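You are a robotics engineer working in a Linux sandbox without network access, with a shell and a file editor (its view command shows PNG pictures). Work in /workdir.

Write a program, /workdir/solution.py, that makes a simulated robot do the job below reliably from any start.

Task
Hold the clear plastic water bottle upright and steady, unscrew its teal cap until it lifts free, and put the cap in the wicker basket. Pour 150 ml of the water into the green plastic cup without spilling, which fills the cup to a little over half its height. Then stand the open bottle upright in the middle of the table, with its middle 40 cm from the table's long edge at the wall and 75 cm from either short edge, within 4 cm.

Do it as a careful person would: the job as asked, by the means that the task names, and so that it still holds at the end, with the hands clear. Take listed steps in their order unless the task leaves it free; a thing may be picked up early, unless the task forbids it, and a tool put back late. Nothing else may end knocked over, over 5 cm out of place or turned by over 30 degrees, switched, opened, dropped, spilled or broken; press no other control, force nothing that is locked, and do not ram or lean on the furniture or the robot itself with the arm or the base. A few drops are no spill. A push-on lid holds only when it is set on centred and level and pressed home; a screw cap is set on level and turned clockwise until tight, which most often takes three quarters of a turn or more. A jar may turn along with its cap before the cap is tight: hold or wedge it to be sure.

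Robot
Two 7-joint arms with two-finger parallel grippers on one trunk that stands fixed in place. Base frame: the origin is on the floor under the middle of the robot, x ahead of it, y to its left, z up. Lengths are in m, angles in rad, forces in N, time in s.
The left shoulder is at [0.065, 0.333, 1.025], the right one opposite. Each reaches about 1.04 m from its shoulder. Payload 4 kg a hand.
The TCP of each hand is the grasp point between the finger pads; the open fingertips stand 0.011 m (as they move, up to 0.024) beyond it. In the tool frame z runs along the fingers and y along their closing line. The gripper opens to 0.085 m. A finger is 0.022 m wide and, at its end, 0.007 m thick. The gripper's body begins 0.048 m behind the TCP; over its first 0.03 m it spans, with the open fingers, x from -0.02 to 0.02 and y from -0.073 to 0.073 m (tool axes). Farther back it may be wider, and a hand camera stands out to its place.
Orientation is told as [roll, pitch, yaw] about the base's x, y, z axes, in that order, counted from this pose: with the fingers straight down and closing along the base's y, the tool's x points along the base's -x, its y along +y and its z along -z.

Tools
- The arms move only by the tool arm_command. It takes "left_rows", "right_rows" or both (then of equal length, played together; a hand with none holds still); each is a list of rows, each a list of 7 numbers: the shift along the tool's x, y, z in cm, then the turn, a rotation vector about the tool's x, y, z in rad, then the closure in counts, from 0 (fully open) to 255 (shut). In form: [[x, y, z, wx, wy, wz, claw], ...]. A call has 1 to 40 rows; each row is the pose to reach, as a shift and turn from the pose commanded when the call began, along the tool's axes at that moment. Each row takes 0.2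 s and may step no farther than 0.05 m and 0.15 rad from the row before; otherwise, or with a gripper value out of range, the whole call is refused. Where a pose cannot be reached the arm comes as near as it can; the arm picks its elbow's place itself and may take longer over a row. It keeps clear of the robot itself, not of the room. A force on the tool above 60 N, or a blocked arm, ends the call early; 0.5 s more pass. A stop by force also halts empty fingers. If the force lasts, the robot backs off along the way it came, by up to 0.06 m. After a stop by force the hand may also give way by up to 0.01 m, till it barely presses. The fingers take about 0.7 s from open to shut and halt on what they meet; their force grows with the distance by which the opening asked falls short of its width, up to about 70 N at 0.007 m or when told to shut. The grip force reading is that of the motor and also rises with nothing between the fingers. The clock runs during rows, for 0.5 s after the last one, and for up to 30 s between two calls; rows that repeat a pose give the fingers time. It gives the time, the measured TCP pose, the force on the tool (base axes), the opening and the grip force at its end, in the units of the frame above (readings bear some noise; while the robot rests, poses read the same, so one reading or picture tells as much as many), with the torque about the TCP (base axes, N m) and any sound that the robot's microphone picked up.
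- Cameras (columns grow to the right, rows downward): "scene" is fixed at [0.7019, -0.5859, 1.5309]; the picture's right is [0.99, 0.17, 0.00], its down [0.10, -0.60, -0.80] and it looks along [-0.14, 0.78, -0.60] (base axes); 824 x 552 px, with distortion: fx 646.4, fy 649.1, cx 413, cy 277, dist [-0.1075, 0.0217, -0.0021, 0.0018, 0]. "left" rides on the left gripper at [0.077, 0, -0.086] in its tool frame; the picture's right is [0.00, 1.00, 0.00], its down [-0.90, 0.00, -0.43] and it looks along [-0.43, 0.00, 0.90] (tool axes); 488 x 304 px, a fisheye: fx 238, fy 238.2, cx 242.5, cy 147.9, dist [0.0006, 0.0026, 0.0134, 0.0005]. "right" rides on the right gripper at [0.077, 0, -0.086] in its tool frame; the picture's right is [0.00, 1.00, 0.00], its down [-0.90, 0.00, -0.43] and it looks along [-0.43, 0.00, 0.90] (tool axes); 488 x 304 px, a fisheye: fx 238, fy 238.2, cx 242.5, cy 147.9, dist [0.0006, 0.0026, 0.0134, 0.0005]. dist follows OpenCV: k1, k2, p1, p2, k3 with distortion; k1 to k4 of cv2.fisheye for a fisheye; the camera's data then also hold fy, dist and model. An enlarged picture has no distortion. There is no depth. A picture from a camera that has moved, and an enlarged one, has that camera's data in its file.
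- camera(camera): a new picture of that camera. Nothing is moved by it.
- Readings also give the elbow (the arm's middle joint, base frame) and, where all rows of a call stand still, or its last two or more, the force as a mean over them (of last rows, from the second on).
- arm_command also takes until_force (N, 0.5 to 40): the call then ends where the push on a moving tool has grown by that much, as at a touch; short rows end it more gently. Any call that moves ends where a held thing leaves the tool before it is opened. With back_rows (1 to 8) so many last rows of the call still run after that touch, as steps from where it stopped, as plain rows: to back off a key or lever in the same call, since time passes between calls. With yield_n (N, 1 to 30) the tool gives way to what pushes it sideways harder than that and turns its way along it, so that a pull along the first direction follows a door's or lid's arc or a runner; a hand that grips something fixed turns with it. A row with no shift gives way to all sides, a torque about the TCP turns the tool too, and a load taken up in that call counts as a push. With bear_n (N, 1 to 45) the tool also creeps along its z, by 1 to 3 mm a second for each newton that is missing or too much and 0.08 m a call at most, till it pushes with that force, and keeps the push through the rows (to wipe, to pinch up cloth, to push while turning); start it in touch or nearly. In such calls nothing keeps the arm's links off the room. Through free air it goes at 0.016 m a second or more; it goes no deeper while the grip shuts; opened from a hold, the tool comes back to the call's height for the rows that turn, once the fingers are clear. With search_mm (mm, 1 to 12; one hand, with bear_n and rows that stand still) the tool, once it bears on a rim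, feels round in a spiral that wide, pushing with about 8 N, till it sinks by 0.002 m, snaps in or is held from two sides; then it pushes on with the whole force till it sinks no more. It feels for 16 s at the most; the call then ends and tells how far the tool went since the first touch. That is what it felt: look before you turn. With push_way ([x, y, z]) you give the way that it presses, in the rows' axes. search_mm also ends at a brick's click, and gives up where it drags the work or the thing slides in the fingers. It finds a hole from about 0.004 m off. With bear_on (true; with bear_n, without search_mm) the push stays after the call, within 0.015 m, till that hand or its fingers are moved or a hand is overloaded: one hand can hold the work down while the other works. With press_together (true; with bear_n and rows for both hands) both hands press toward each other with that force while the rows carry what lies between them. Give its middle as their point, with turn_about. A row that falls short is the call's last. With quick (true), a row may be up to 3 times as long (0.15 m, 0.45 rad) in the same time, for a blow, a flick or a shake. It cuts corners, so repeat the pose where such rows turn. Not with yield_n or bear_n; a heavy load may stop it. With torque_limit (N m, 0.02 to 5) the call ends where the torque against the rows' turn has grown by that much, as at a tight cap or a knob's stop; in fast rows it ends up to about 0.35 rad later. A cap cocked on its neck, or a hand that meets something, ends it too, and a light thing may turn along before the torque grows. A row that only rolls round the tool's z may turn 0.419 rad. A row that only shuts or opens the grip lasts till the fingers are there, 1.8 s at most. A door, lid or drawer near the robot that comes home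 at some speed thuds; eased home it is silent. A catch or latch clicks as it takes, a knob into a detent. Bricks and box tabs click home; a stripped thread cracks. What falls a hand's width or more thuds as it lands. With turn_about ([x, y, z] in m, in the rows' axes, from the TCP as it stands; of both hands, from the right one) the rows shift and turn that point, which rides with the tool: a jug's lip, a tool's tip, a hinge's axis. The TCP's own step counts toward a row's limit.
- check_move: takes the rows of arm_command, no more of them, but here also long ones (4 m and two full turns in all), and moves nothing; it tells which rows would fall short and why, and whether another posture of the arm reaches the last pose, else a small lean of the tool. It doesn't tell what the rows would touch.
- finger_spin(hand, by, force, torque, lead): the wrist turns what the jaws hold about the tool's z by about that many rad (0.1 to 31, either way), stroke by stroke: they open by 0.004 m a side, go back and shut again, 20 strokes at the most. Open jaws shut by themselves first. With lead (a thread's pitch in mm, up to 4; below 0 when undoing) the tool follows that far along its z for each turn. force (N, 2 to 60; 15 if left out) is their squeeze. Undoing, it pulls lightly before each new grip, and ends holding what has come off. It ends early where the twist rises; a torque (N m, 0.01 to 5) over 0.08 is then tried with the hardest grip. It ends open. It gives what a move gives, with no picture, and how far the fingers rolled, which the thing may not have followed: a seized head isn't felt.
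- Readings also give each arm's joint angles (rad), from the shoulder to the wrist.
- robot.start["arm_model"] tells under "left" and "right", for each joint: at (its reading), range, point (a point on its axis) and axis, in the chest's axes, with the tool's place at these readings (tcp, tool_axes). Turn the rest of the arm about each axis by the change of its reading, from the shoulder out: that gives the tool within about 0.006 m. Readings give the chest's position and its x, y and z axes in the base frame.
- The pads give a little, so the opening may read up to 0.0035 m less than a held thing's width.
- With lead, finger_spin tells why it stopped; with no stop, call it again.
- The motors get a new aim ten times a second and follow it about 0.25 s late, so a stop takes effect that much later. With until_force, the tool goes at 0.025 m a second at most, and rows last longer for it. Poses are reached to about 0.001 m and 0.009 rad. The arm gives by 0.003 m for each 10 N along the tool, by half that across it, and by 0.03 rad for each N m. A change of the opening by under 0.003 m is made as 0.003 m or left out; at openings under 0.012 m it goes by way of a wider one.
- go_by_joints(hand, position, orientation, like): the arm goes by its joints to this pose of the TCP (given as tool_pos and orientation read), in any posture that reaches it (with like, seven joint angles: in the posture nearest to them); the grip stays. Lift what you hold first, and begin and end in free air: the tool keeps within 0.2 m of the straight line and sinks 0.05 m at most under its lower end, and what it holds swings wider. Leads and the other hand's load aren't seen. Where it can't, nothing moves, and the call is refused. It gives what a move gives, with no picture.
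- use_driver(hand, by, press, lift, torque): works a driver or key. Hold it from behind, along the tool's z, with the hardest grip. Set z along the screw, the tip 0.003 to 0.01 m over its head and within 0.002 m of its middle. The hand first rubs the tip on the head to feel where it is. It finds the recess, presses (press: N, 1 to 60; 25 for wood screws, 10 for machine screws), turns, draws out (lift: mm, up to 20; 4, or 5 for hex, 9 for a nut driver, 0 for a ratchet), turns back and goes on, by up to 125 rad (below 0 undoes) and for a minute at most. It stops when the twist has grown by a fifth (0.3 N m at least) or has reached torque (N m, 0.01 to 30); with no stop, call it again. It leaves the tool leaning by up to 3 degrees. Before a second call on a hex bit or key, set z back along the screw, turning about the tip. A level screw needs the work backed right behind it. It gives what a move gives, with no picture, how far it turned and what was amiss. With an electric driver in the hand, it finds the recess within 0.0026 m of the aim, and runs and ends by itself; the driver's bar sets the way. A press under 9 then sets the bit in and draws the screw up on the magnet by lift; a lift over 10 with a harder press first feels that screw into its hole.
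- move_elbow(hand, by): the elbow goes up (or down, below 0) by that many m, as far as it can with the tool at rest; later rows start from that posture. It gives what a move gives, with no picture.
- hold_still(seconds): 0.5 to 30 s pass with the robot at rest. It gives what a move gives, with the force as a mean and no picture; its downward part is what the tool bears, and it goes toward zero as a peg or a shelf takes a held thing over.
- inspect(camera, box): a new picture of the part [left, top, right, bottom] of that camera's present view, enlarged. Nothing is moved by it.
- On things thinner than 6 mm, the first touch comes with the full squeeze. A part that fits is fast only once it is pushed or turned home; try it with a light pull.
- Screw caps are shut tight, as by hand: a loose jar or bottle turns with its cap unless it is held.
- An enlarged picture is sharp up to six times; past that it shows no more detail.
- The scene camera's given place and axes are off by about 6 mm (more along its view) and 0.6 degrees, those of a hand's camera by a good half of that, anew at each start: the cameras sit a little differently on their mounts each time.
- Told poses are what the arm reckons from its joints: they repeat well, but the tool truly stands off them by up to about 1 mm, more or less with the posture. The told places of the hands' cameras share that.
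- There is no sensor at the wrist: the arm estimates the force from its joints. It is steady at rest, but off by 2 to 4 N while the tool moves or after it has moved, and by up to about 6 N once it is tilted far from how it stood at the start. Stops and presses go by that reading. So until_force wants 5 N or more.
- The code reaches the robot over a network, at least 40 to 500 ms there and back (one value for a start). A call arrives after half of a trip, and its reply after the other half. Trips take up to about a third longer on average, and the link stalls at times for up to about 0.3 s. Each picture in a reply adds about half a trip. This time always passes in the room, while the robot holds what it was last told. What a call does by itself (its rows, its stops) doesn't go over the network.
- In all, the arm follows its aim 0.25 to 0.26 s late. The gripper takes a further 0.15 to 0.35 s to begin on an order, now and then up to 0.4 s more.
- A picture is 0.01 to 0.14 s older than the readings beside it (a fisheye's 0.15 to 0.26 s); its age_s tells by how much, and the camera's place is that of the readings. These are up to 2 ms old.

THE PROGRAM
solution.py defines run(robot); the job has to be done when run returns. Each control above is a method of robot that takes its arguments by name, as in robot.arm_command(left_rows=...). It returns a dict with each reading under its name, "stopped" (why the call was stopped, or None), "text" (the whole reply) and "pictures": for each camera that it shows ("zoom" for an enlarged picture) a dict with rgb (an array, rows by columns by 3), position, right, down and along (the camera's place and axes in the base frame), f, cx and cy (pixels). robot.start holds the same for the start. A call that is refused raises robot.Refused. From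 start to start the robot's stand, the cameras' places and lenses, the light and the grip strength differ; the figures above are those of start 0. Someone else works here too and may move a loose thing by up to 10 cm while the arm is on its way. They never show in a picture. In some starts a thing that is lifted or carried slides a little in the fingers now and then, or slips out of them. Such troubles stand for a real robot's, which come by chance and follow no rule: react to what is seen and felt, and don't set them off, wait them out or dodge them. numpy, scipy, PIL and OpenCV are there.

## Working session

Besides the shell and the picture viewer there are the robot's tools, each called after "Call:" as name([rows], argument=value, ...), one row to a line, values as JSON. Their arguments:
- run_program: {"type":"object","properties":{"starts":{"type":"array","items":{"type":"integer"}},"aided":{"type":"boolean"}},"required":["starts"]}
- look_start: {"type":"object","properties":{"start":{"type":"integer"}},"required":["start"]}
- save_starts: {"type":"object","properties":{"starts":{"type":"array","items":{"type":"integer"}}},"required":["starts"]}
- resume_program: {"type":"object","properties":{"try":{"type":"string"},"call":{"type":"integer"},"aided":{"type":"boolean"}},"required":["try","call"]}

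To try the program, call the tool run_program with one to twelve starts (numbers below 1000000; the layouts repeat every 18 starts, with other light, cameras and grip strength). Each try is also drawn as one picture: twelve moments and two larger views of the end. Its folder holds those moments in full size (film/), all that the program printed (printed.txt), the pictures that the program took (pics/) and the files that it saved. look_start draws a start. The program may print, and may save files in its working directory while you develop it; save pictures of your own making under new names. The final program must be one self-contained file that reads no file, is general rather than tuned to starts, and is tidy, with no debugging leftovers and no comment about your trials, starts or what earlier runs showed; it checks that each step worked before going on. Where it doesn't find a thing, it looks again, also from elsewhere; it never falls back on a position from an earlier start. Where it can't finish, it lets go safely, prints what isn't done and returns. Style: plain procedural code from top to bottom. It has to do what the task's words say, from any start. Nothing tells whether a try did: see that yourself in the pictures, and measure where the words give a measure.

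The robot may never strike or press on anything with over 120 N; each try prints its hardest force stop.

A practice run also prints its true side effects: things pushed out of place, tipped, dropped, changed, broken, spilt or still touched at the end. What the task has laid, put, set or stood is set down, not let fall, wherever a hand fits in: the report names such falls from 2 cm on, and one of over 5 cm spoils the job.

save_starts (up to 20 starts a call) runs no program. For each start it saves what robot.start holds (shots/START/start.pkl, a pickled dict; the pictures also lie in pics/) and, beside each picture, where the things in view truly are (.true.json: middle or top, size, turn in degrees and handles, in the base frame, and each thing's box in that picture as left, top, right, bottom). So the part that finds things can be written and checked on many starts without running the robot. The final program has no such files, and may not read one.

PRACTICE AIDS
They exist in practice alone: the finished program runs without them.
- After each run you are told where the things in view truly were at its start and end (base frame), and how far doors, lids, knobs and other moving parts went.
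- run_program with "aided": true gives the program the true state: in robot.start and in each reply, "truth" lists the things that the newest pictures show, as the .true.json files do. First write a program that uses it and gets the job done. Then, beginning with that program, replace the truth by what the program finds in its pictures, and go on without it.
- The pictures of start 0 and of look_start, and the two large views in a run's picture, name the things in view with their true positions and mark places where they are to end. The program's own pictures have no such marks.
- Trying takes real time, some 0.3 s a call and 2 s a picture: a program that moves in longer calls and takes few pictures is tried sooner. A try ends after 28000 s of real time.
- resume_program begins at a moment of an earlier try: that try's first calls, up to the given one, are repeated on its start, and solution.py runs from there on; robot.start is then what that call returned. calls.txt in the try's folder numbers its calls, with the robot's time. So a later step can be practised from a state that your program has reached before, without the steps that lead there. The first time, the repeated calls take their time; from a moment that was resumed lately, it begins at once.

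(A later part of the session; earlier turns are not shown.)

```bash
cd /workdir; python3 dev/summ.py runs/055_start*; cut -c1-330 runs/055_start30/log.txt | sed -n 1,110p
```

```text
== runs/055_start30
 steps survey take approach carry set_down take sight_cap twist_cap_off stow_cap pour line_up carry pour_most top_up stand_upright stand carry set_down
 grips 68:63.6/8.5 64:63.6/7.4 68:63.1/7.6 64:63.1/7.4
 pour 88:24 89:27 90:44 90:60 90:76 91:87 92:103 92:119 93:132 85:144 85:154
  cap 0.5977,0.0926,1.0299 0.31 | cap 0.5932,0.0939,1.0307 0.37 | rim 0.6692,-0.1308,0.8903 0.89 | rim 0.6698,-0.1313,0.8886 1.00 | ring 0.1171,0.,0.001 0.24 | rim 0.67,-0.1314,0.8887 0.96 | ring 0.1171,0.,0.0016 0.23 | rim 0.67,-0.1313,0.8888 0.94 | ring 0.1168,-0.,0.0013 0.21 | rim 0.67,-0.1314,0.8887 0.95 | ring 0.1171,0.,0.0016 0.22 | rim 0.67,-0.1314,0.8887 0.94 | ring 0.1171,0.,0.0017 0.24 | rim 0.6699,-0.1313,0.8888 0.91 | ring 0.1169,-0.,0.0013 0.21 | rim 0.6699,-0.1312,0.8887 0.90 | ring 0.1178,-0.,0.0013 0.20 | rim 0.67,-0.1313,0.8889 0.94 | ring 0.1171,0.,0.0016 0.19 | rim 0.67,-0.1314,0.8888 0.96 | ring 0.1168,-0.,0.0013 0.17 | rim 0.67,-0.1313,0.8887 0.94 | ring 0.1174,-0.,0.0013 0.19 | rim 0.67,-0.1314,0.8886 0.90 | ring 0.1171,-0.,0.0013 0.17 | rim 0.67,-0.1314,0.8889 0.91 | ring 0.1169,0.,0.0016 0.16 | rim 0.6699,-0.1313,0.8889 0.89 | ring 0.1169,-0.,0.0013 0.16 | rim 0.67,-0.1314,0.8886 0.86 | ring 0.1168,0.,0.0013 0.15 | rim 0.67,-0.1314,0.8887 0.86 | ring 0.1169,-0.,0.0013 0.14 | rim 0.67,-0.1313,0.8889 0.92 | ring 0.1169,0.,0.0013 0.14 | rim 0.67,-0.1314,0.8888 0.87 | ring 0.1172,0.,0.0013 0.13 | rim 0.6699,-0.1313,0.8887 0.88 | ring 0.1169,-0.,0.0013 0.14 | rim 0.67,-0.1313,0.8889 0.88 | ring 0.1169,-0.,0.0013 0.14 | rim 0.67,-0.1313,0.8888 0.88 | ring 0.1169,-0.,0.0013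 0.12 | rim 0.67,-0.1312,0.889 0.87 | ring 0.1172,0.,0.001 0.13 | rim 0.6698,-0.1312,0.8889 0.86 | ring 0.1172,0.,0.001 0.13 | rim 0.6698,-0.1312,0.8888 0.88 | ring 0.1174,-0.,0.0013 0.13 | rim 0.6699,-0.1313,0.8886 0.93 | ring 0.1172,0.,0.0013 0.18 | rim 0.67,-0.1313,0.8887 0.92 | ring 0.1169,0.,0.001 0.17
== runs/055_start31
 steps survey take approach carry set_down take sight_cap twist_cap_off stow_cap pour line_up carry pour_most top_up stand_upright stand carry set_down
 grips 68:63.6/7.2 64:63.6/7.0 68:63.6/6.3 64:63.6/6.9
 pour 87:15 88:24 88:31 89:43 90:55 91:69 91:83 92:97 92:112 92:124 92:133 85:144 85:153
  cap 0.5926,0.0896,1.0265 0.35 | cap 0.5889,0.0924,1.0314 0.36 | rim 0.6207,-0.1303,0.8892 0.88 | rim 0.6215,-0.1307,0.8892 1.00 | ring 0.1151,0.,0.003 0.22 | rim 0.6215,-0.1306,0.8895 0.97 | ring 0.1151,0.,0.0037 0.21 | rim 0.6215,-0.1306,0.8895 0.97 | ring 0.116,0.,0.0034 0.21 | rim 0.6215,-0.1306,0.8896 0.94 | ring 0.1154,0.,0.0034 0.20 | rim 0.6215,-0.1306,0.8895 0.92 | ring 0.1157,0.,0.0034 0.20 | rim 0.6215,-0.1307,0.8893 0.93 | ring 0.1157,0.,0.0037 0.19 | rim 0.6215,-0.1306,0.8895 0.93 | ring 0.1157,0.,0.0037 0.22 | rim 0.6215,-0.1306,0.8895 0.94 | ring 0.1155,0.,0.0037 0.16 | rim 0.6215,-0.1306,0.8895 0.97 | ring 0.1157,0.,0.0037 0.18 | rim 0.6214,-0.1306,0.8896 0.94 | ring 0.1157,0.,0.0034 0.17 | rim 0.6215,-0.1306,0.8897 0.92 | ring 0.1155,0.,0.0034 0.17 | rim 0.6215,-0.1306,0.8895 0.92 | ring 0.1155,0.,0.0034 0.15 | rim 0.6215,-0.1307,0.8895 0.89 | ring 0.1155,0.,0.0034 0.14 | rim 0.6214,-0.1306,0.8896 0.89 | ring 0.1155,0.,0.0037 0.14 | rim 0.6215,-0.1307,0.8895 0.89 | ring 0.1157,0.,0.0034 0.14 | rim 0.6215,-0.1305,0.8896 0.88 | ring 0.1155,0.,0.0037 0.13 | rim 0.6215,-0.1306,0.8894 0.88 | ring 0.116,0.,0.0033 0.13 | rim 0.6215,-0.1307,0.8894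 0.89 | ring 0.1152,0.,0.0037 0.12 | rim 0.6215,-0.1306,0.8894 0.89 | ring 0.1155,0.,0.0037 0.12 | rim 0.6214,-0.1306,0.8896 0.89 | ring 0.1154,0.,0.0034 0.12 | rim 0.6215,-0.1306,0.8895 0.87 | ring 0.1151,0.,0.0037 0.11 | rim 0.6215,-0.1307,0.8895 0.90 | ring 0.1155,0.,0.0034 0.12 | rim 0.6215,-0.1306,0.8896 0.89 | ring 0.1154,0.,0.0039 0.12 | rim 0.6215,-0.1307,0.8894 0.90 | ring 0.1154,0.,0.0034 0.11 | rim 0.6215,-0.1306,0.8895 0.90 | ring 0.1155,0.,0.0037 0.16 | rim 0.6216,-0.1307,0.8893 0.91 | ring 0.1154,0.,0.0037 0.15
== runs/055_start32
 steps survey take approach carry set_down take sight_cap twist_cap_off stow_cap pour line_up carry pour_most top_up stand_upright stand carry set_down
 grips 68:63.7/7.1 64:63.7/6.8 68:63.7/7.4 64:63.7/6.2
 pour 88:24 89:32 89:44 90:58 91:75 91:89 92:101 92:115 92:128 86:138 86:149
  cap 0.6003,0.1009,1.0296 0.35 | cap 0.5957,0.1021,1.031 0.37 | rim 0.669,-0.1304,0.8905 0.86 | rim 0.6697,-0.1312,0.8889 1.00 | ring 0.1151,0.,0.0013 0.26 | rim 0.6698,-0.1312,0.8889 0.95 | ring 0.1145,-0.,0.002 0.21 | rim 0.6697,-0.1312,0.889 0.95 | ring 0.1148,-0.,0.0016 0.21 | rim 0.6697,-0.1312,0.8889 0.98 | ring 0.1148,-0.,0.0017 0.20 | rim 0.6696,-0.1312,0.889 0.95 | ring 0.1145,-0.,0.0017 0.21 | rim 0.6696,-0.1311,0.8891 0.96 | ring 0.1148,0.,0.0017 0.20 | rim 0.6697,-0.1311,0.889 0.95 | ring 0.1149,0.,0.0016 0.20 | rim 0.6697,-0.1311,0.8891 0.94 | ring 0.1151,-0.,0.0017 0.19 | rim 0.6697,-0.1311,0.8891 0.93 | ring 0.1145,0.,0.002 0.18 | rim 0.6696,-0.1311,0.8891 0.94 | ring 0.1145,0.,0.0017 0.18 | rim 0.6696,-0.131,0.8892 0.93 | ring 0.1149,-0.,0.0017 0.18 | rim 0.6696,-0.131,0.8892 0.93 | ring 0.1149,0.,0.0016 0.16 | rim 0.6697,-0.1311,0.8892 0.88 | ring 0.1148,0.,0.0017 0.16 | rim 0.6696,-0.1311,0.8892 0.87 | ring 0.1149,0.,0.0017 0.15 | rim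 0.6696,-0.131,0.8892 0.89 | ring 0.1145,-0.,0.0017 0.15 | rim 0.6697,-0.1311,0.8889 0.89 | ring 0.1149,-0.,0.0016 0.14 | rim 0.6696,-0.1311,0.8891 0.87 | ring 0.1145,-0.,0.0017 0.15 | rim 0.6697,-0.131,0.8893 0.86 | ring 0.1149,-0.,0.0017 0.15 | rim 0.6696,-0.131,0.8893 0.88 | ring 0.1149,0.,0.0016 0.13 | rim 0.6697,-0.1311,0.8891 0.89 | ring 0.1149,0.,0.0017 0.13 | rim 0.6696,-0.1311,0.8892 0.91 | ring 0.1145,-0.,0.0016 0.13 | rim 0.6696,-0.1311,0.8893 0.90 | ring 0.1145,0.,0.002 0.13 | rim 0.6696,-0.131,0.8892 0.92 | ring 0.1145,-0.,0.002 0.13 | rim 0.6697,-0.1311,0.8891 0.93 | ring 0.1149,0.,0.0017 0.17 | rim 0.6697,-0.1311,0.8891 0.92 | ring 0.1142,0.,0.0017 0.16
== runs/055_start33
 steps survey take approach carry set_down take sight_cap twist_cap_off stow_cap pour line_up carry pour_most top_up stand_upright stand carry set_down
 grips 68:63.4/7.7 64:63.4/7.9 68:63.4/7.1 64:63.4/7.6
 pour 87:13 88:24 89:39 90:54 91:77 91:92 92:109 92:129 85:141 86:153
  cap 0.592,0.084,1.0276 0.38 | cap 0.5891,0.085,1.0315 0.36 | rim 0.6188,-0.1308,0.8891 0.82 | rim 0.6194,-0.1307,0.8877 1.00 | ring 0.1158,0.,0.0013 0.27 | rim 0.6194,-0.1308,0.8877 0.97 | ring 0.1161,0.,0.001 0.24 | rim 0.6194,-0.1306,0.8878 0.94 | ring 0.1158,0.,0.001 0.25 | rim 0.6194,-0.1307,0.8878 0.97 | ring 0.1161,-0.,0.001 0.24 | rim 0.6194,-0.1306,0.8878 0.94 | ring 0.1158,-0.,0.001 0.24 | rim 0.6194,-0.1306,0.8879 0.96 | ring 0.1155,-0.,0.001 0.23 | rim 0.6194,-0.1306,0.8879 0.96 | ring 0.1152,0.,0.0013 0.22 | rim 0.6194,-0.1307,0.8879 0.93 | ring 0.1158,-0.,0.001 0.22 | rim 0.6194,-0.1306,0.8879 0.95 | ring 0.1158,0.,0.001 0.22 | rim 0.6194,-0.1306,0.8879 0.93 | ring 0.1161,-0.,0.0007 0.23 | rim 0.6194,-0.1306,0.8878 0.95 | ring 0.1158,-0.,0.001 0.21 | rim 0.6194,-0.1306,0.8878 0.90 | ring 0.1159,0.,0.001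 0.20 | rim 0.6194,-0.1306,0.8879 0.89 | ring 0.1158,-0.,0.001 0.20 | rim 0.6194,-0.1307,0.8877 0.87 | ring 0.1158,0.,0.001 0.18 | rim 0.6194,-0.1307,0.8877 0.90 | ring 0.1162,-0.,0.001 0.17 | rim 0.6194,-0.1307,0.8878 0.89 | ring 0.1158,-0.,0.0013 0.18 | rim 0.6194,-0.1307,0.8879 0.89 | ring 0.1158,0.,0.001 0.16 | rim 0.6193,-0.1307,0.8878 0.88 | ring 0.1162,-0.,0.0013 0.16 | rim 0.6194,-0.1307,0.8878 0.88 | ring 0.1161,0.,0.001 0.16 | rim 0.6195,-0.1307,0.8877 0.89 | ring 0.1158,0.,0.001 0.16 | rim 0.6194,-0.1307,0.8879 0.90 | ring 0.1158,-0.,0.0013 0.15 | rim 0.6194,-0.1307,0.8877 0.96 | ring 0.1158,0.,0.0011 0.22 | rim 0.6195,-0.1307,0.8876 0.90 | ring 0.1161,0.,0.0013 0.19
>> survey
  #1 find_mount -> [ 0.0762  0.0043 -0.0879] cpu=0.10
  #2 find_mount -> [ 0.081  -0.0009 -0.0918] cpu=0.07
  #3 11.0 go_ l n=0 p=[0.4196, 0.1999, 1.3262] c=0 w=0.0853 g=0.1 F=[-0.2, -2.5, 4.2] Mz=0.3 q=[0.3, -0.3, -0.3, 1.6, 0.4, 1.1, -0.7] B=[0.67, 0.07, 0.906] tilt=0 yaw=-90.0 inR=[-307.  171.  275.] cap=[0.67, 0.07, 1.018]  
  #4 find_table -> [0.843  0.1015 0.796 ] cpu=0.01
  #4 find_cap -> [0.6662 0.0719 0.796 ] cpu=0.10
  #4 find_bottle -> [0.6662 0.0719 0.796 ] cpu=0.26
  #4 find_cup -> [ 0.668  -0.1235  0.796 ] cpu=0.12
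  #4 find_basket -> [0.643  0.3415 0.796  0.    ] cpu=0.16
  #5 21.4 go_ r n=0 p=[0.49, -0.0001, 1.1654] c=0 w=0.0853 g=0.1 F=[2.0, 3.9, -1.1] Mz=-0.95 q=[0.9, 0.3, -0.2, 2.3, -1.0, -1.3, 0.5] B=[0.67, 0.07, 0.906] tilt=0 yaw=-90.0 inR=[-259.  -32.  190.] cap=[0.67, 0.07, 1.018]  
>> take_bottle
  #6 22.5 arm r n=2 p=[0.49, 0.0, 1.1655] c=0 w=0.0853 g=0.0 F=[2.04, 3.89, -1.08] Mz=-0.95 q=[0.9, 0.3, -0.2, 2.3, -1.0, -1.3, 0.5] B=[0.67, 0.07, 0.906] tilt=0 yaw=-90.0 inR=[-259.  -32.  190.] cap=[0.67, 0.07, 1.018]  
>> approach_bottle
  #7 24.0 arm r n=4 p=[0.5512, 0.0411, 1.1166] c=0 w=0.0853 g=0.1 F=[3.0, 3.2, -1.8] Mz=-0.82 q=[0.8, 0.5, -0.2, 2.1, -0.8, -1.3, 0.4] B=[0.67, 0.07, 0.906] tilt=0 yaw=-90.0 inR=[-211.    3.  122.] cap=[0.67, 0.07, 1.018]  
  #8 25.9 arm r n=6 p=[0.5492, 0.0405, 0.9654] c=0 w=0.0853 g=0.2 F=[3.5, 2.2, -1.8] Mz=-0.64 q=[0.9, 0.9, -0.2, 2.2, -0.7, -1.6, 0.1] B=[0.67, 0.07, 0.906] tilt=0 yaw=-90.0 inR=[-59.   3. 124.] cap=[0.67, 0.07, 1.018]  
  #9 find_cup -> [ 0.668 -0.126  0.796] cpu=0.02
  #9 find_basket -> [0.643  0.3415 0.796  0.    ] cpu=0.17
  #10 find_bottle -> [0.6612 0.0669 0.796 ] cpu=0.02
  #10 fit_label -> (array([0.6663, 0.0682, 0.7905]), np.float32(0.054563276)) cpu=0.04
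  #11 28.1 arm r n=4 p=[0.5986, 0.0501, 0.8906] c=0 w=0.0853 g=0.1 F=[3.7, 2.9, -1.1] Mz=-0.63 q=[0.8, 1.1, -0.1, 2.0, -0.6, -1.6, 0.1] B=[0.67, 0.07, 0.906] tilt=0 yaw=-90.0 inR=[15. -1. 74.] cap=[0.67, 0.07, 1.018]  
  #12 find_cup -> [ 0.668  -0.1235  0.796 ] cpu=0.02
  #12 find_basket -> [0.643  0.3415 0.796  0.    ] cpu=0.17
  #13 find_bottle -> [0.6663 0.0682 0.7905] cpu=0.02
  #13 fit_label -> (array([0.668 , 0.0686, 0.7885]), np.float32(0.082305074)) cpu=0.03
  #14 30.0 arm r n=2 p=[0.6102, 0.0528, 0.8885] c=0 w=0.0853 g=0.0 F=[3.3, 3.4, -2.1] Mz=-0.57 q=[0.8, 1.1, -0.1, 2.0, -0.6, -1.6, 0.1] B=[0.67, 0.07, 0.906] tilt=0 yaw=-90.0 inR=[17. -1. 62.] cap=[0.67, 0.07, 1.018]  
  #15 31.9 arm r n=6 p=[0.6682, 0.0694, 0.8887] c=0 w=0.0853 g=0.0 F=[2.9, 3.6, -0.5] Mz=-0.84 q=[0.8, 1.2, -0.1, 1.8, -0.5, -1.4, 0.1] B=[0.67, 0.07, 0.906] tilt=0 yaw=-90.0 inR=[17. -0.  2.] cap=[0.67, 0.07, 1.018]  
  #16 fit_label -> (array([0.6685, 0.0692, 0.7888]), np.float32(0.0735595)) cpu=0.04
  #17 33.1 arm r n=1 p=[0.6682, 0.0681, 0.8887] c=0 w=0.0853 g=0.0 F=[2.7, 3.6, -1.2] Mz=-0.87 q=[0.8, 1.2, -0.1, 1.8, -0.5, -1.4, 0.1] B=[0.67, 0.07, 0.906] tilt=0 yaw=-90.0 inR=[17. -1.  2.] cap=[0.67, 0.07, 1.018]  
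  #18 34.6 arm r n=2 p=[0.6681, 0.0685, 0.889] c=68 w=0.0636 g=8.5 F=[2.67, 3.77, -0.78] Mz=-0.84 q=[0.8, 1.2, -0.1, 1.8, -0.5, -1.4, 0.1] B=[0.67, 0.069, 0.907] tilt=0 yaw=-91.0 inR=[18.  0.  2.] cap=[0.671, 0.069, 1.019]  
  #19 35.6 arm r n=2 p=[0.6681, 0.0684, 0.889] c=64 w=0.0636 g=7.4 F=[2.47, 4.11, -0.12] Mz=-0.85 q=[0.8, 1.2, -0.1, 1.8, -0.5, -1.4, 0.1] B=[0.671, 0.069, 0.907] tilt=0 yaw=-91.0 inR=[18.  0.  3.] cap=[0.671, 0.069, 1.019]  
>> carry_bottle
  #20 36.9 arm r n=3 p=[0.668, 0.0677, 0.918] c=64 w=0.0631 g=7.2 F=[2.8, 4.1, -4.3] Mz=-0.71 q=[0.8, 1.1, -0.1, 1.8, -0.5, -1.4, 0.2] B=[0.671, 0.069, 0.935] tilt=0 yaw=-91.0 inR=[17. -0.  3.] cap=[0.671, 0.069, 1.047]  
  #21 38.8 arm r n=5 p=[0.5925, 0.0929, 0.918] c=64 w=0.0631 g=7.3 F=[1.8, 4.2, -5.4] Mz=-0.87 q=[0.9, 1.1, -0.1, 1.9, -0.7, -1.5, 0.2] B=[0.595, 0.094, 0.935] tilt=0 yaw=-90.0 inR=[17. -0.  3.] cap=[0.595, 0.094, 1.047]  
>> set_bottle_down
  #22 42.1 arm r n=17 p=[0.5936, 0.092, 0.8891] c=64 w=0.0631 g=7.2 F=[3.7, 3.0, -2.1] Mz=-0.74 q=[0.9, 1.1, -0.1, 1.9, -0.7, -1.6, 0.1] B=[0.596, 0.093, 0.907] tilt=0 yaw=-90.0 inR=[18. -0.  3.] cap=[0.596, 0.093, 1.019]  stopped in row 13 (right hand): the force on the tool changed by as much as
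  #23 fit_label -> (array([0.5956, 0.0922, 0.7881]), np.float32(0.058117874)) cpu=0.04
>> take_bottle
  #24 43.9 arm r n=2 p=[0.5935, 0.092, 0.8892] c=0 w=0.0853 g=0.0 F=[3.86, 2.93, -1.48] Mz=-0.73 q=[0.9, 1.1, -0.1, 1.9, -0.7, -1.6, 0.1] B=[0.596, 0.093, 0.906] tilt=0 yaw=-90.0 inR=[17. -0.  3.] cap=[0.596, 0.093, 1.018]  
  #25 fit_label -> (array([0.5946, 0.092 , 0.7885]), np.float32(0.07820636)) cpu=0.04
  #26 45.1 arm r n=1 p=[0.5947, 0.0924, 0.8881] c=0 w=0.0853 g=0.1 F=[2.8, 2.9, -2.3] Mz=-0.8 q=[0.9, 1.1, -0.1, 1.9, -0.7, -1.6, 0.1] B=[0.596, 0.093, 0.906] tilt=0 yaw=-90.0 inR=[18. -0.  1.] cap=[0.596, 0.093, 1.018]  
  #27 46.6 arm r n=2 p=[0.5946, 0.0925, 0.888] c=68 w=0.0631 g=7.6 F=[2.74, 3.24, -2.38] Mz=-0.87 q=[0.9, 1.1, -0.1, 1.9, -0.7, -1.6, 0.1] B=[0.596, 0.093, 0.906] tilt=0 yaw=-90.0 inR=[18. -0.  1.] cap=[0.596, 0.093, 1.018]  
  #28 47.7 arm r n=2 p=[0.5946, 0.0924, 0.888] c=64 w=0.0631 g=7.4 F=[2.54, 3.59, -2.48] Mz=-0.91 q=[0.9, 1.1, -0.1, 1.9, -0.7, -1.6, 0.1] B=[0.596, 0.093, 0.906] tilt=0 yaw=-90.0 inR=[18. -0.  2.] cap=[0.596, 0.093, 1.018]  
>> sight_cap
  #29 50.6 go_ l n=0 p=[0.4499, 0.2497, 1.2081] c=0 w=0.0853 g=0.1 F=[-1.0, -0.4, 1.1] Mz=0.09 q=[0.4, 0.2, 0.4, 1.1, -0.1, 1.8, -0.1] B=[0.596, 0.093, 0.906] tilt=0 yaw=-90.0 inR=[18. -0.  2.] cap=[0.596, 0.093, 1.018]  
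  #30 53.3 arm l n=10 p=[0.5951, 0.0933, 1.0844] c=0 w=0.0853 g=0.0 F=[-1.5, -1.4, -0.8] Mz=0.1 q=[0.5, 0.7, 0.3, 0.7, -0.2, 1.7, -0.3] B=[0.596, 0.093, 0.906] tilt=0 yaw=-90.0 inR=[18. -0.  2.] cap=[0.596, 0.093, 1.018]  
  #32 fit_cap -> (array([0.5977, 0.0926, 1.0299]), np.float32(0.31114674)) cpu=0.02
  #33 56.1 arm l n=5 p=[0.5953, 0.0928, 1.0847] c=0 w=0.0853 g=0.0 F=[-1.2, -0.8, 0.1] Mz=0.12 q=[0.3, 0.7, -0.4, 0.7, 0.3, 1.8, 1.0] B=[0.596, 0.093, 0.906] tilt=0 yaw=-90.0 inR=[18. -0.  2.] cap=[0.596, 0.093, 1.018]  
  #34 58.3 arm l n=5 p=[0.595, 0.0927, 1.0847] c=0 w=0.0853 g=0.1 F=[-1.0, -0.6, 0.8] Mz=0.04 q=[0.2, 0.8, -0.7, 0.7, 0.5, 1.8, 2.5] B=[0.596, 0.093, 0.906] tilt=0 yaw=-90.0 inR=[18. -0.  2.] cap=[0.596, 0.093, 1.018]  
  #36 fit_cap -> (array([0.5932, 0.0939, 1.0307]), np.float32(0.36845896)) cpu=0.02
>> twist_cap_off
  #37 60.7 arm l n=2 p=[0.595, 0.0925, 1.0847] c=100 w=0.0524 g=0.0 F=[-0.91, -0.59, 0.7] Mz=0.03 q=[0.2, 0.8, -0.7, 0.7, 0.5, 1.8, 2.5] B=[0.596, 0.093, 0.906] tilt=0 yaw=-90.0 inR=[18. -0.  2.] cap=[0.596, 0.093, 1.018]  
  #38 62.4 arm l n=5 p=[0.5955, 0.0939, 1.0544] c=100 w=0.0524 g=0.0 F=[-0.7, -1.1, 0.7] Mz=0.15 q=[0.2, 0.8, -0.7, 0.8, 0.5, 1.7, 2.5] B=[0.596, 0.093, 0.906] tilt=0 yaw=-90.0 inR=[18. -0.  2.] cap=[0.596, 0.093, 1.018]  
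  #39 64.3 arm l n=6 p=[0.5961, 0.0935, 1.0347] c=100 w=0.0524 g=0.1 F=[-0.1, -0.8, 0.4] Mz=0.2 q=[0.2, 0.8, -0.7, 0.8, 0.5, 1.6, 2.5] B=[0.596, 0.093, 0.906] tilt=0 yaw=-90.0 inR=[18. -0.  2.] cap=[0.596, 0.093, 1.018]  
  #40 66.0 arm l n=2 p=[0.5962, 0.0928, 1.0348] c=255 w=0.0323 g=73.8 F=[0.07, -1.16, 0.64] Mz=0.12 q=[0.2, 0.8, -0.7, 0.8, 0.5, 1.6, 2.5] B=[0.596, 0.093, 0.907] tilt=0 yaw=-90.0 inR=[19. -0.  2.] cap=[0.596, 0.093, 1.019]  
  #41 73.5 arm l n=34 p=[0.5956, 0.0926, 1.0355] c=255 w=0.0323 g=73.6 F=[-4.7, 1.5, 39.3] Mz=0.02 q=[0.3, 0.7, -0.4, 0.9, 0.3, 1.6, 1.2] B=[0.596, 0.092, 0.906] tilt=0 yaw=-88.0 inR=[18.  1.  2.] cap=[0.596, 0.092, 1.019]  
  #42 76.4 arm l n=11 p=[0.5954, 0.0922, 1.0367] c=255 w=0.0323 g=73.9 F=[-6.0, -0.1, 39.1] Mz=-0.03 q=[0.5, 0.7, 0.1, 0.9, -0.1, 1.6, -0.8] B=[0.596, 0.092, 0.906] tilt=0 yaw=-88.0 inR=[18.  1.  2.] cap=[0.596, 0.092, 1.021]  
  #43 79.3 arm l n=11 p=[0.5963, 0.0928, 1.0374] c=255 w=0.0323 g=74.2 F=[-6.1, -0.2, 38.6] Mz=0.14 q=[0.6, 0.7, 0.6, 0.9, -0.4, 1.6, -2.9] B=[0.596, 0.092, 0.906] tilt=0 yaw=-88.0 inR=[18.  1.  2.] cap=[0.596, 0.093, 1.021]  
  #44 81.5 arm l n=8 p=[0.5961, 0.0929, 1.0374] c=255 w=0.0323 g=73.7 F=[-2.4, -1.7, 16.6] Mz=0.11 q=[0.6, 0.7, 0.6, 0.9, -0.4, 1.6, -2.9] B=[0.596, 0.092, 0.906] tilt=0 yaw=-88.0 inR=[18.  1.  2.] cap=[0.596, 0.093, 1.021]  
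  #45 fit_label -> (array([0.5958, 0.0919, 0.7876]), np.float32(0.05652484)) cpu=0.04
>> stow_cap
  #46 83.5 arm l n=5 p=[0.596, 0.0931, 1.0722] c=255 w=0.0323 g=73.7 F=[-1.1, -0.1, -0.9] Mz=0.06 q=[0.6, 0.7, 0.6, 0.7, -0.4, 1.7, -2.9] B=[0.596, 0.093, 0.906] tilt=0 yaw=-88.0 inR=[18. -0.  2.] cap=[0.595, 0.093, 1.056]  
  #47 85.2 arm l n=5 p=[0.5962, 0.093, 1.0725] c=255 w=0.0323 g=74.0 F=[-0.7, -0.6, -0.5] Mz=0.13 q=[0.3, 0.8, -0.5, 0.7, 0.3, 1.7, -1.9] B=[0.596, 0.093, 0.906] tilt=0 yaw=-88.0 inR=[18. -0.  2.] cap=[0.596, 0.093, 1.057]  
  #48 87.2 arm l n=5 p=[0.5965, 0.0927, 1.0721] c=255 w=0.0323 g=73.9 F=[-1.6, -1.1, -0.4] Mz=-0.05 q=[0.2, 0.8, -0.7, 0.7, 0.5, 1.8, -0.7] B=[0.596, 0.093, 0.906] tilt=0 yaw=-88.0 inR=[18. -0.  2.] cap=[0.597, 0.093, 1.056]  
  #49 90.0 arm l n=10 p=[0.6032, 0.3414, 1.0862] c=255 w=0.0323 g=73.7 F=[-0.5, -1.0, -0.3] Mz=0.04 q=[-0.3, 0.7, -0.8, 0.9, 0.5, 1.7, -0.3] B=[0.596, 0.092, 0.906] tilt=0 yaw=-89.0 inR=[18.  1.  2.] cap=[0.603, 0.341, 1.07]  
  #50 find_basket -> [0.653  0.3515 0.7885 0.    ] cpu=0.18
  #51 92.1 arm l n=5 p=[0.6129, 0.3518, 0.9588] c=255 w=0.0323 g=73.7 F=[-0.7, -1.0, 0.2] Mz=0.13 q=[-0.4, 0.8, -0.8, 1.2, 0.5, 1.4, -0.3] B=[0.596, 0.093, 0.906] tilt=0 yaw=-89.0 inR=[18. -0.  2.] cap=[0.613, 0.352, 0.943]  
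  #52 find_basket -> [0.653  0.3515 0.7885 0.    ] cpu=0.18
  #53 95.1 arm l n=9 p=[0.6129, 0.351, 0.8478] c=255 w=0.0323 g=72.9 F=[-1.2, -0.3, -0.1] Mz=0.11 q=[-0.4, 0.9, -0.7, 1.4, 0.6, 1.1, -0.4] B=[0.596, 0.092, 0.906] tilt=0 yaw=-89.0 inR=[18.  1.  2.] cap=[0.613, 0.351, 0.832]  
  #54 98.1 arm l n=17 p=[0.6134, 0.3508, 0.8219] c=255 w=0.0323 g=73.5 F=[-1.4, -0.4, 2.0] Mz=0.15 q=[-0.4, 0.9, -0.7, 1.4, 0.6, 1.1, -0.4] B=[0.596, 0.092, 0.906] tilt=0 yaw=-89.0 inR=[18.  1.  2.] cap=[0.613, 0.351, 0.806]  stopped in row 12 (left hand): the force on the tool changed by as much as 
  #55 99.6 arm l n=2 p=[0.6134, 0.3508, 0.8219] c=110 w=0.048 g=0.0 F=[-1.29, -0.51, 1.59] Mz=0.16 q=[-0.4, 0.9, -0.7, 1.4, 0.6, 1.1, -0.4] B=[0.596, 0.093, 0.906] tilt=0 yaw=-89.0 inR=[18. -0.  2.] cap=[0.614, 0.351, 0.806]  
  #56 101.5 arm l n=6 p=[0.6135, 0.3515, 0.9689] c=110 w=0.048 g=0.0 F=[-1.3, -0.4, -0.1] Mz=-0.06 q=[-0.4, 0.8, -0.8, 1.2, 0.5, 1.4, -0.3] B=[0.596, 0.093, 0.907] tilt=0 yaw=-89.0 inR=[19. -0.  2.] cap=[0.614, 0.351, 0.806]  
  #57 103.1 arm l n=2 p=[0.6136, 0.3516, 0.9687] c=0 w=0.0853 g=0.1 F=[-1.41, -0.55, -0.07] Mz=-0.06 q=[-0.4, 0.8, -0.8, 1.2, 0.5, 1.4, -0.3] B=[0.596, 0.093, 0.906] tilt=0 yaw=-89.0 inR=[18. -0.  2.] cap=[0.614, 0.351, 0.806]  
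  #58 find_cap -> [0.612  0.3515 0.7885] cpu=0.02
  #58 find_loose_cap -> [0.612  0.3515 0.7885] cpu=0.02
>> pour
>> line_up_with_cup
  #59 105.1 arm l n=5 p=[0.6135, 0.3517, 1.0879] c=0 w=0.0853 g=0.1 F=[-1.4, -0.4, 0.7] Mz=0.21 q=[-0.3, 0.7, -0.8, 0.9, 0.5, 1.7, -0.2] B=[0.596, 0.093, 0.906] tilt=0 yaw=-89.0 inR=[18. -0.  2.] cap=[0.614, 0.351, 0.806]  
  #60 107.4 arm l n=8 p=[0.4499, 0.3298, 1.2097] c=0 w=0.0853 g=0.0 F=[0.6, 0.5, -0.1] Mz=0.02 q=[-0.6, 0.3, -0.9, 1.1, 0.2, 1.9, -0.2] B=[0.596, 0.093, 0.907] tilt=0 yaw=-89.0 inR=[19. -0.  2.] cap=[0.614, 0.351, 0.806]  
>> carry_bottle
  #61 110.3 arm r n=11 p=[0.5943, 0.092, 1.0331] c=64 w=0.0631 g=7.4 F=[2.1, 2.1, -5.3] Mz=-0.41 q=[0.9, 0.8, -0.1, 2.0, -0.7, -1.3, 0.3] B=[0.596, 0.092, 1.051] tilt=0 yaw=-89.0 inR=[18.  0.  2.] cap=[0.614, 0.351, 0.806]  
  #62 115.4 arm r n=22 p=[0.7002, -0.2449, 1.0412] c=64 w=0.0631 g=7.7 F=[2.0, 5.2, -4.2] Mz=-0.94 q=[0.1, 0.7, 0.1, 2.2, 0.3, -1.4, -0.1] B=[0.702, -0.244, 1.059] tilt=0 yaw=-89.0 inR=[18. -0.  2.] cap=[0.614, 0.351, 0.806]  
  #63 118.9 arm l n=13 p=[0.55, 0.016, 1.12] c=0 w=0.0853 g=0.1 F=[-0.9, -0.7, 2.4] Mz=0.2 q=[0.4, 0.3, -0.4, 1.4, 0.5, 1.0, -1.9] B=[0.701, -0.244, 1.059] tilt=0 yaw=-89.0 inR=[18. -0.  1.] cap=[0.614, 0.351, 0.806]  
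  #64 120.5 arm l n=4 p=[0.5916, -0.0525, 1.061] c=0 w=0.0853 g=0.0 F=[-0.7, -1.5, 2.6] Mz=0.23 q=[0.6, 0.5, -0.3, 1.3, 0.6, 0.9, -2.0] B=[0.702, -0.244, 1.06] tilt=0 yaw=-89.0 inR=[19. -0.  2.] cap=[0.614, 0.351, 0.806]  
  #65 find_cup -> [ 0.668  -0.1285  0.796 ] cpu=0.02
  #66 fit_rim -> (array([ 0.6692, -0.1308,  0.8903]), np.float64(0.8916666666666667)) cpu=0.01
  #67 123.2 arm r n=7 p=[0.7017, -0.2515, 0.9573] c=64 w=0.0631 g=7.4 F=[2.8, 4.1, -4.0] Mz=-0.89 q=[0.1, 0.9, 0.1, 2.2, 0.2, -1.6, -0.1] B=[0.703, -0.251, 0.976] tilt=0 yaw=-89.0 inR=[19. -0.  1.] cap=[0.614, 0.351, 0.806]  
  #68 128.7 arm r n=24 p=[0.7019, -0.251, 0.9594] c=64 w=0.0636 g=8.0 F=[4.0, 4.1, -3.9] Mz=-0.77 q=[0.4, 1.0, 0.5, 2.2, 0.2, -1.6, 0.7] B=[0.699, -0.235, 0.968] tilt=62 yaw=-103.0 inR=[18. -0.  1.] cap=[0.614, 0.351, 0.806]  
  #69 130.7 arm r n=7 p=[0.7015, -0.2516, 0.9046] c=64 w=0.0636 g=8.1 F=[3.0, 3.1, -3.5] Mz=-0.45 q=[0.4, 1.2, 0.5, 2.2, 0.1, -1.8, 0.8] B=[0.698, -0.235, 0.911] tilt=70 yaw=-112.0 inR=[18.  0.  1.] cap=[0.614, 0.351, 0.806]  
  #70 fit_rim -> (array([ 0.6698, -0.1313,  0.8886]), np.float64(1.0)) cpu=0.01
  #70 fit_ring -> (array([0.1171, 0.    , 0.001 ]), np.float32(0.24293518)) cpu=0.02
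  #70 water_in_cup -> 0.0 cpu=0.01
>> pour_most
  #71 132.7 arm r n=5 p=[0.7016, -0.2525, 0.8961] c=64 w=0.0636 g=8.0 F=[2.7, 2.7, -4.4] Mz=-0.55 q=[0.4, 1.2, 0.5, 2.2, 0.1, -1.8, 0.8] B=[0.699, -0.235, 0.901] tilt=75 yaw=-119.0 inR=[18.  0.  2.] cap=[0.614, 0.351, 0.806]  
  #72 fit_rim -> (array([ 0.67  , -0.1314,  0.8887]), np.float64(0.9583333333333334)) cpu=0.01
  #72 fit_ring -> (array([0.1171, 0.    , 0.0016]), np.float32(0.22934668)) cpu=0.02
  #72 water_in_cup -> 0.0 cpu=0.01
  #73 133.9 arm r n=1 p=[0.7019, -0.254, 0.8949] c=64 w=0.0636 g=8.5 F=[3.2, 3.3, -4.0] Mz=-0.69 q=[0.4, 1.2, 0.5, 2.2, 0.1, -1.8, 0.8] B=[0.699, -0.236, 0.9] tilt=76 yaw=-120.0 inR=[19.  1.  2.] cap=[0.614, 0.351, 0.806]  
  #74 fit_rim -> (array([ 0.67  , -0.1313,  0.8888]), np.float64(0.9416666666666667)) cpu=0.01
  #74 fit_ring -> (array([ 0.1168, -0.    ,  0.0013]), np.float32(0.21320613)) cpu=0.02
  #74 water_in_cup -> 0.0 cpu=0.01
  #75 135.1 arm r n=1 p=[0.7028, -0.2539, 0.8955] c=64 w=0.0636 g=8.1 F=[2.6, 3.9, -4.7] Mz=-0.77 q=[0.4, 1.2, 0.6, 2.1, 0.1, -1.8, 0.8] B=[0.7, -0.236, 0.9] tilt=77 yaw=-123.0 inR=[19.  0.  2.] cap=[0.614, 0.351, 0.806]  
  #76 fit_rim -> (array([ 0.67  , -0.1314,  0.8887]), np.float64(0.95)) cpu=0.01
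  #76 fit_ring -> (array([0.1171, 0.    , 0.0016]), np.float32(0.21601959)) cpu=0.02
  #76 water_in_cup -> 0.0 cpu=0.01
  #77 136.3 arm r n=1 p=[0.7016, -0.2543, 0.8975] c=64 w=0.0636 g=8.0 F=[1.8, 2.7, -3.9] Mz=-0.67 q=[0.4, 1.2, 0.6, 2.2, 0.1, -1.8, 0.9] B=[0.699, -0.236, 0.902] tilt=78 yaw=-125.0 inR=[19.  1.  2.] cap=[0.614, 0.351, 0.806]  
  #78 fit_rim -> (array([ 0.67  , -0.1314,  0.8887]), np.float64(0.9416666666666667)) cpu=0.01
  #78 fit_ring -> (array([0.1171, 0.    , 0.0017]), np.float32(0.23630093)) cpu=0.02
  #78 water_in_cup -> 0.0 cpu=0.01
  #79 137.5 arm r n=1 p=[0.702, -0.2536, 0.8985] c=64 w=0.0636 g=8.1 F=[2.7, 4.3, -4.0] Mz=-0.86 q=[0.4, 1.2, 0.6, 2.2, 0.0, -1.8, 0.9] B=[0.699, -0.236, 0.902] tilt=79 yaw=-128.0 inR=[18.  0.  2.] cap=[0.614, 0.351, 0.806]  
  #80 fit_rim -> (array([ 0.6699, -0.1313,  0.8888]), np.float64(0.9083333333333333)) cpu=0.02
```

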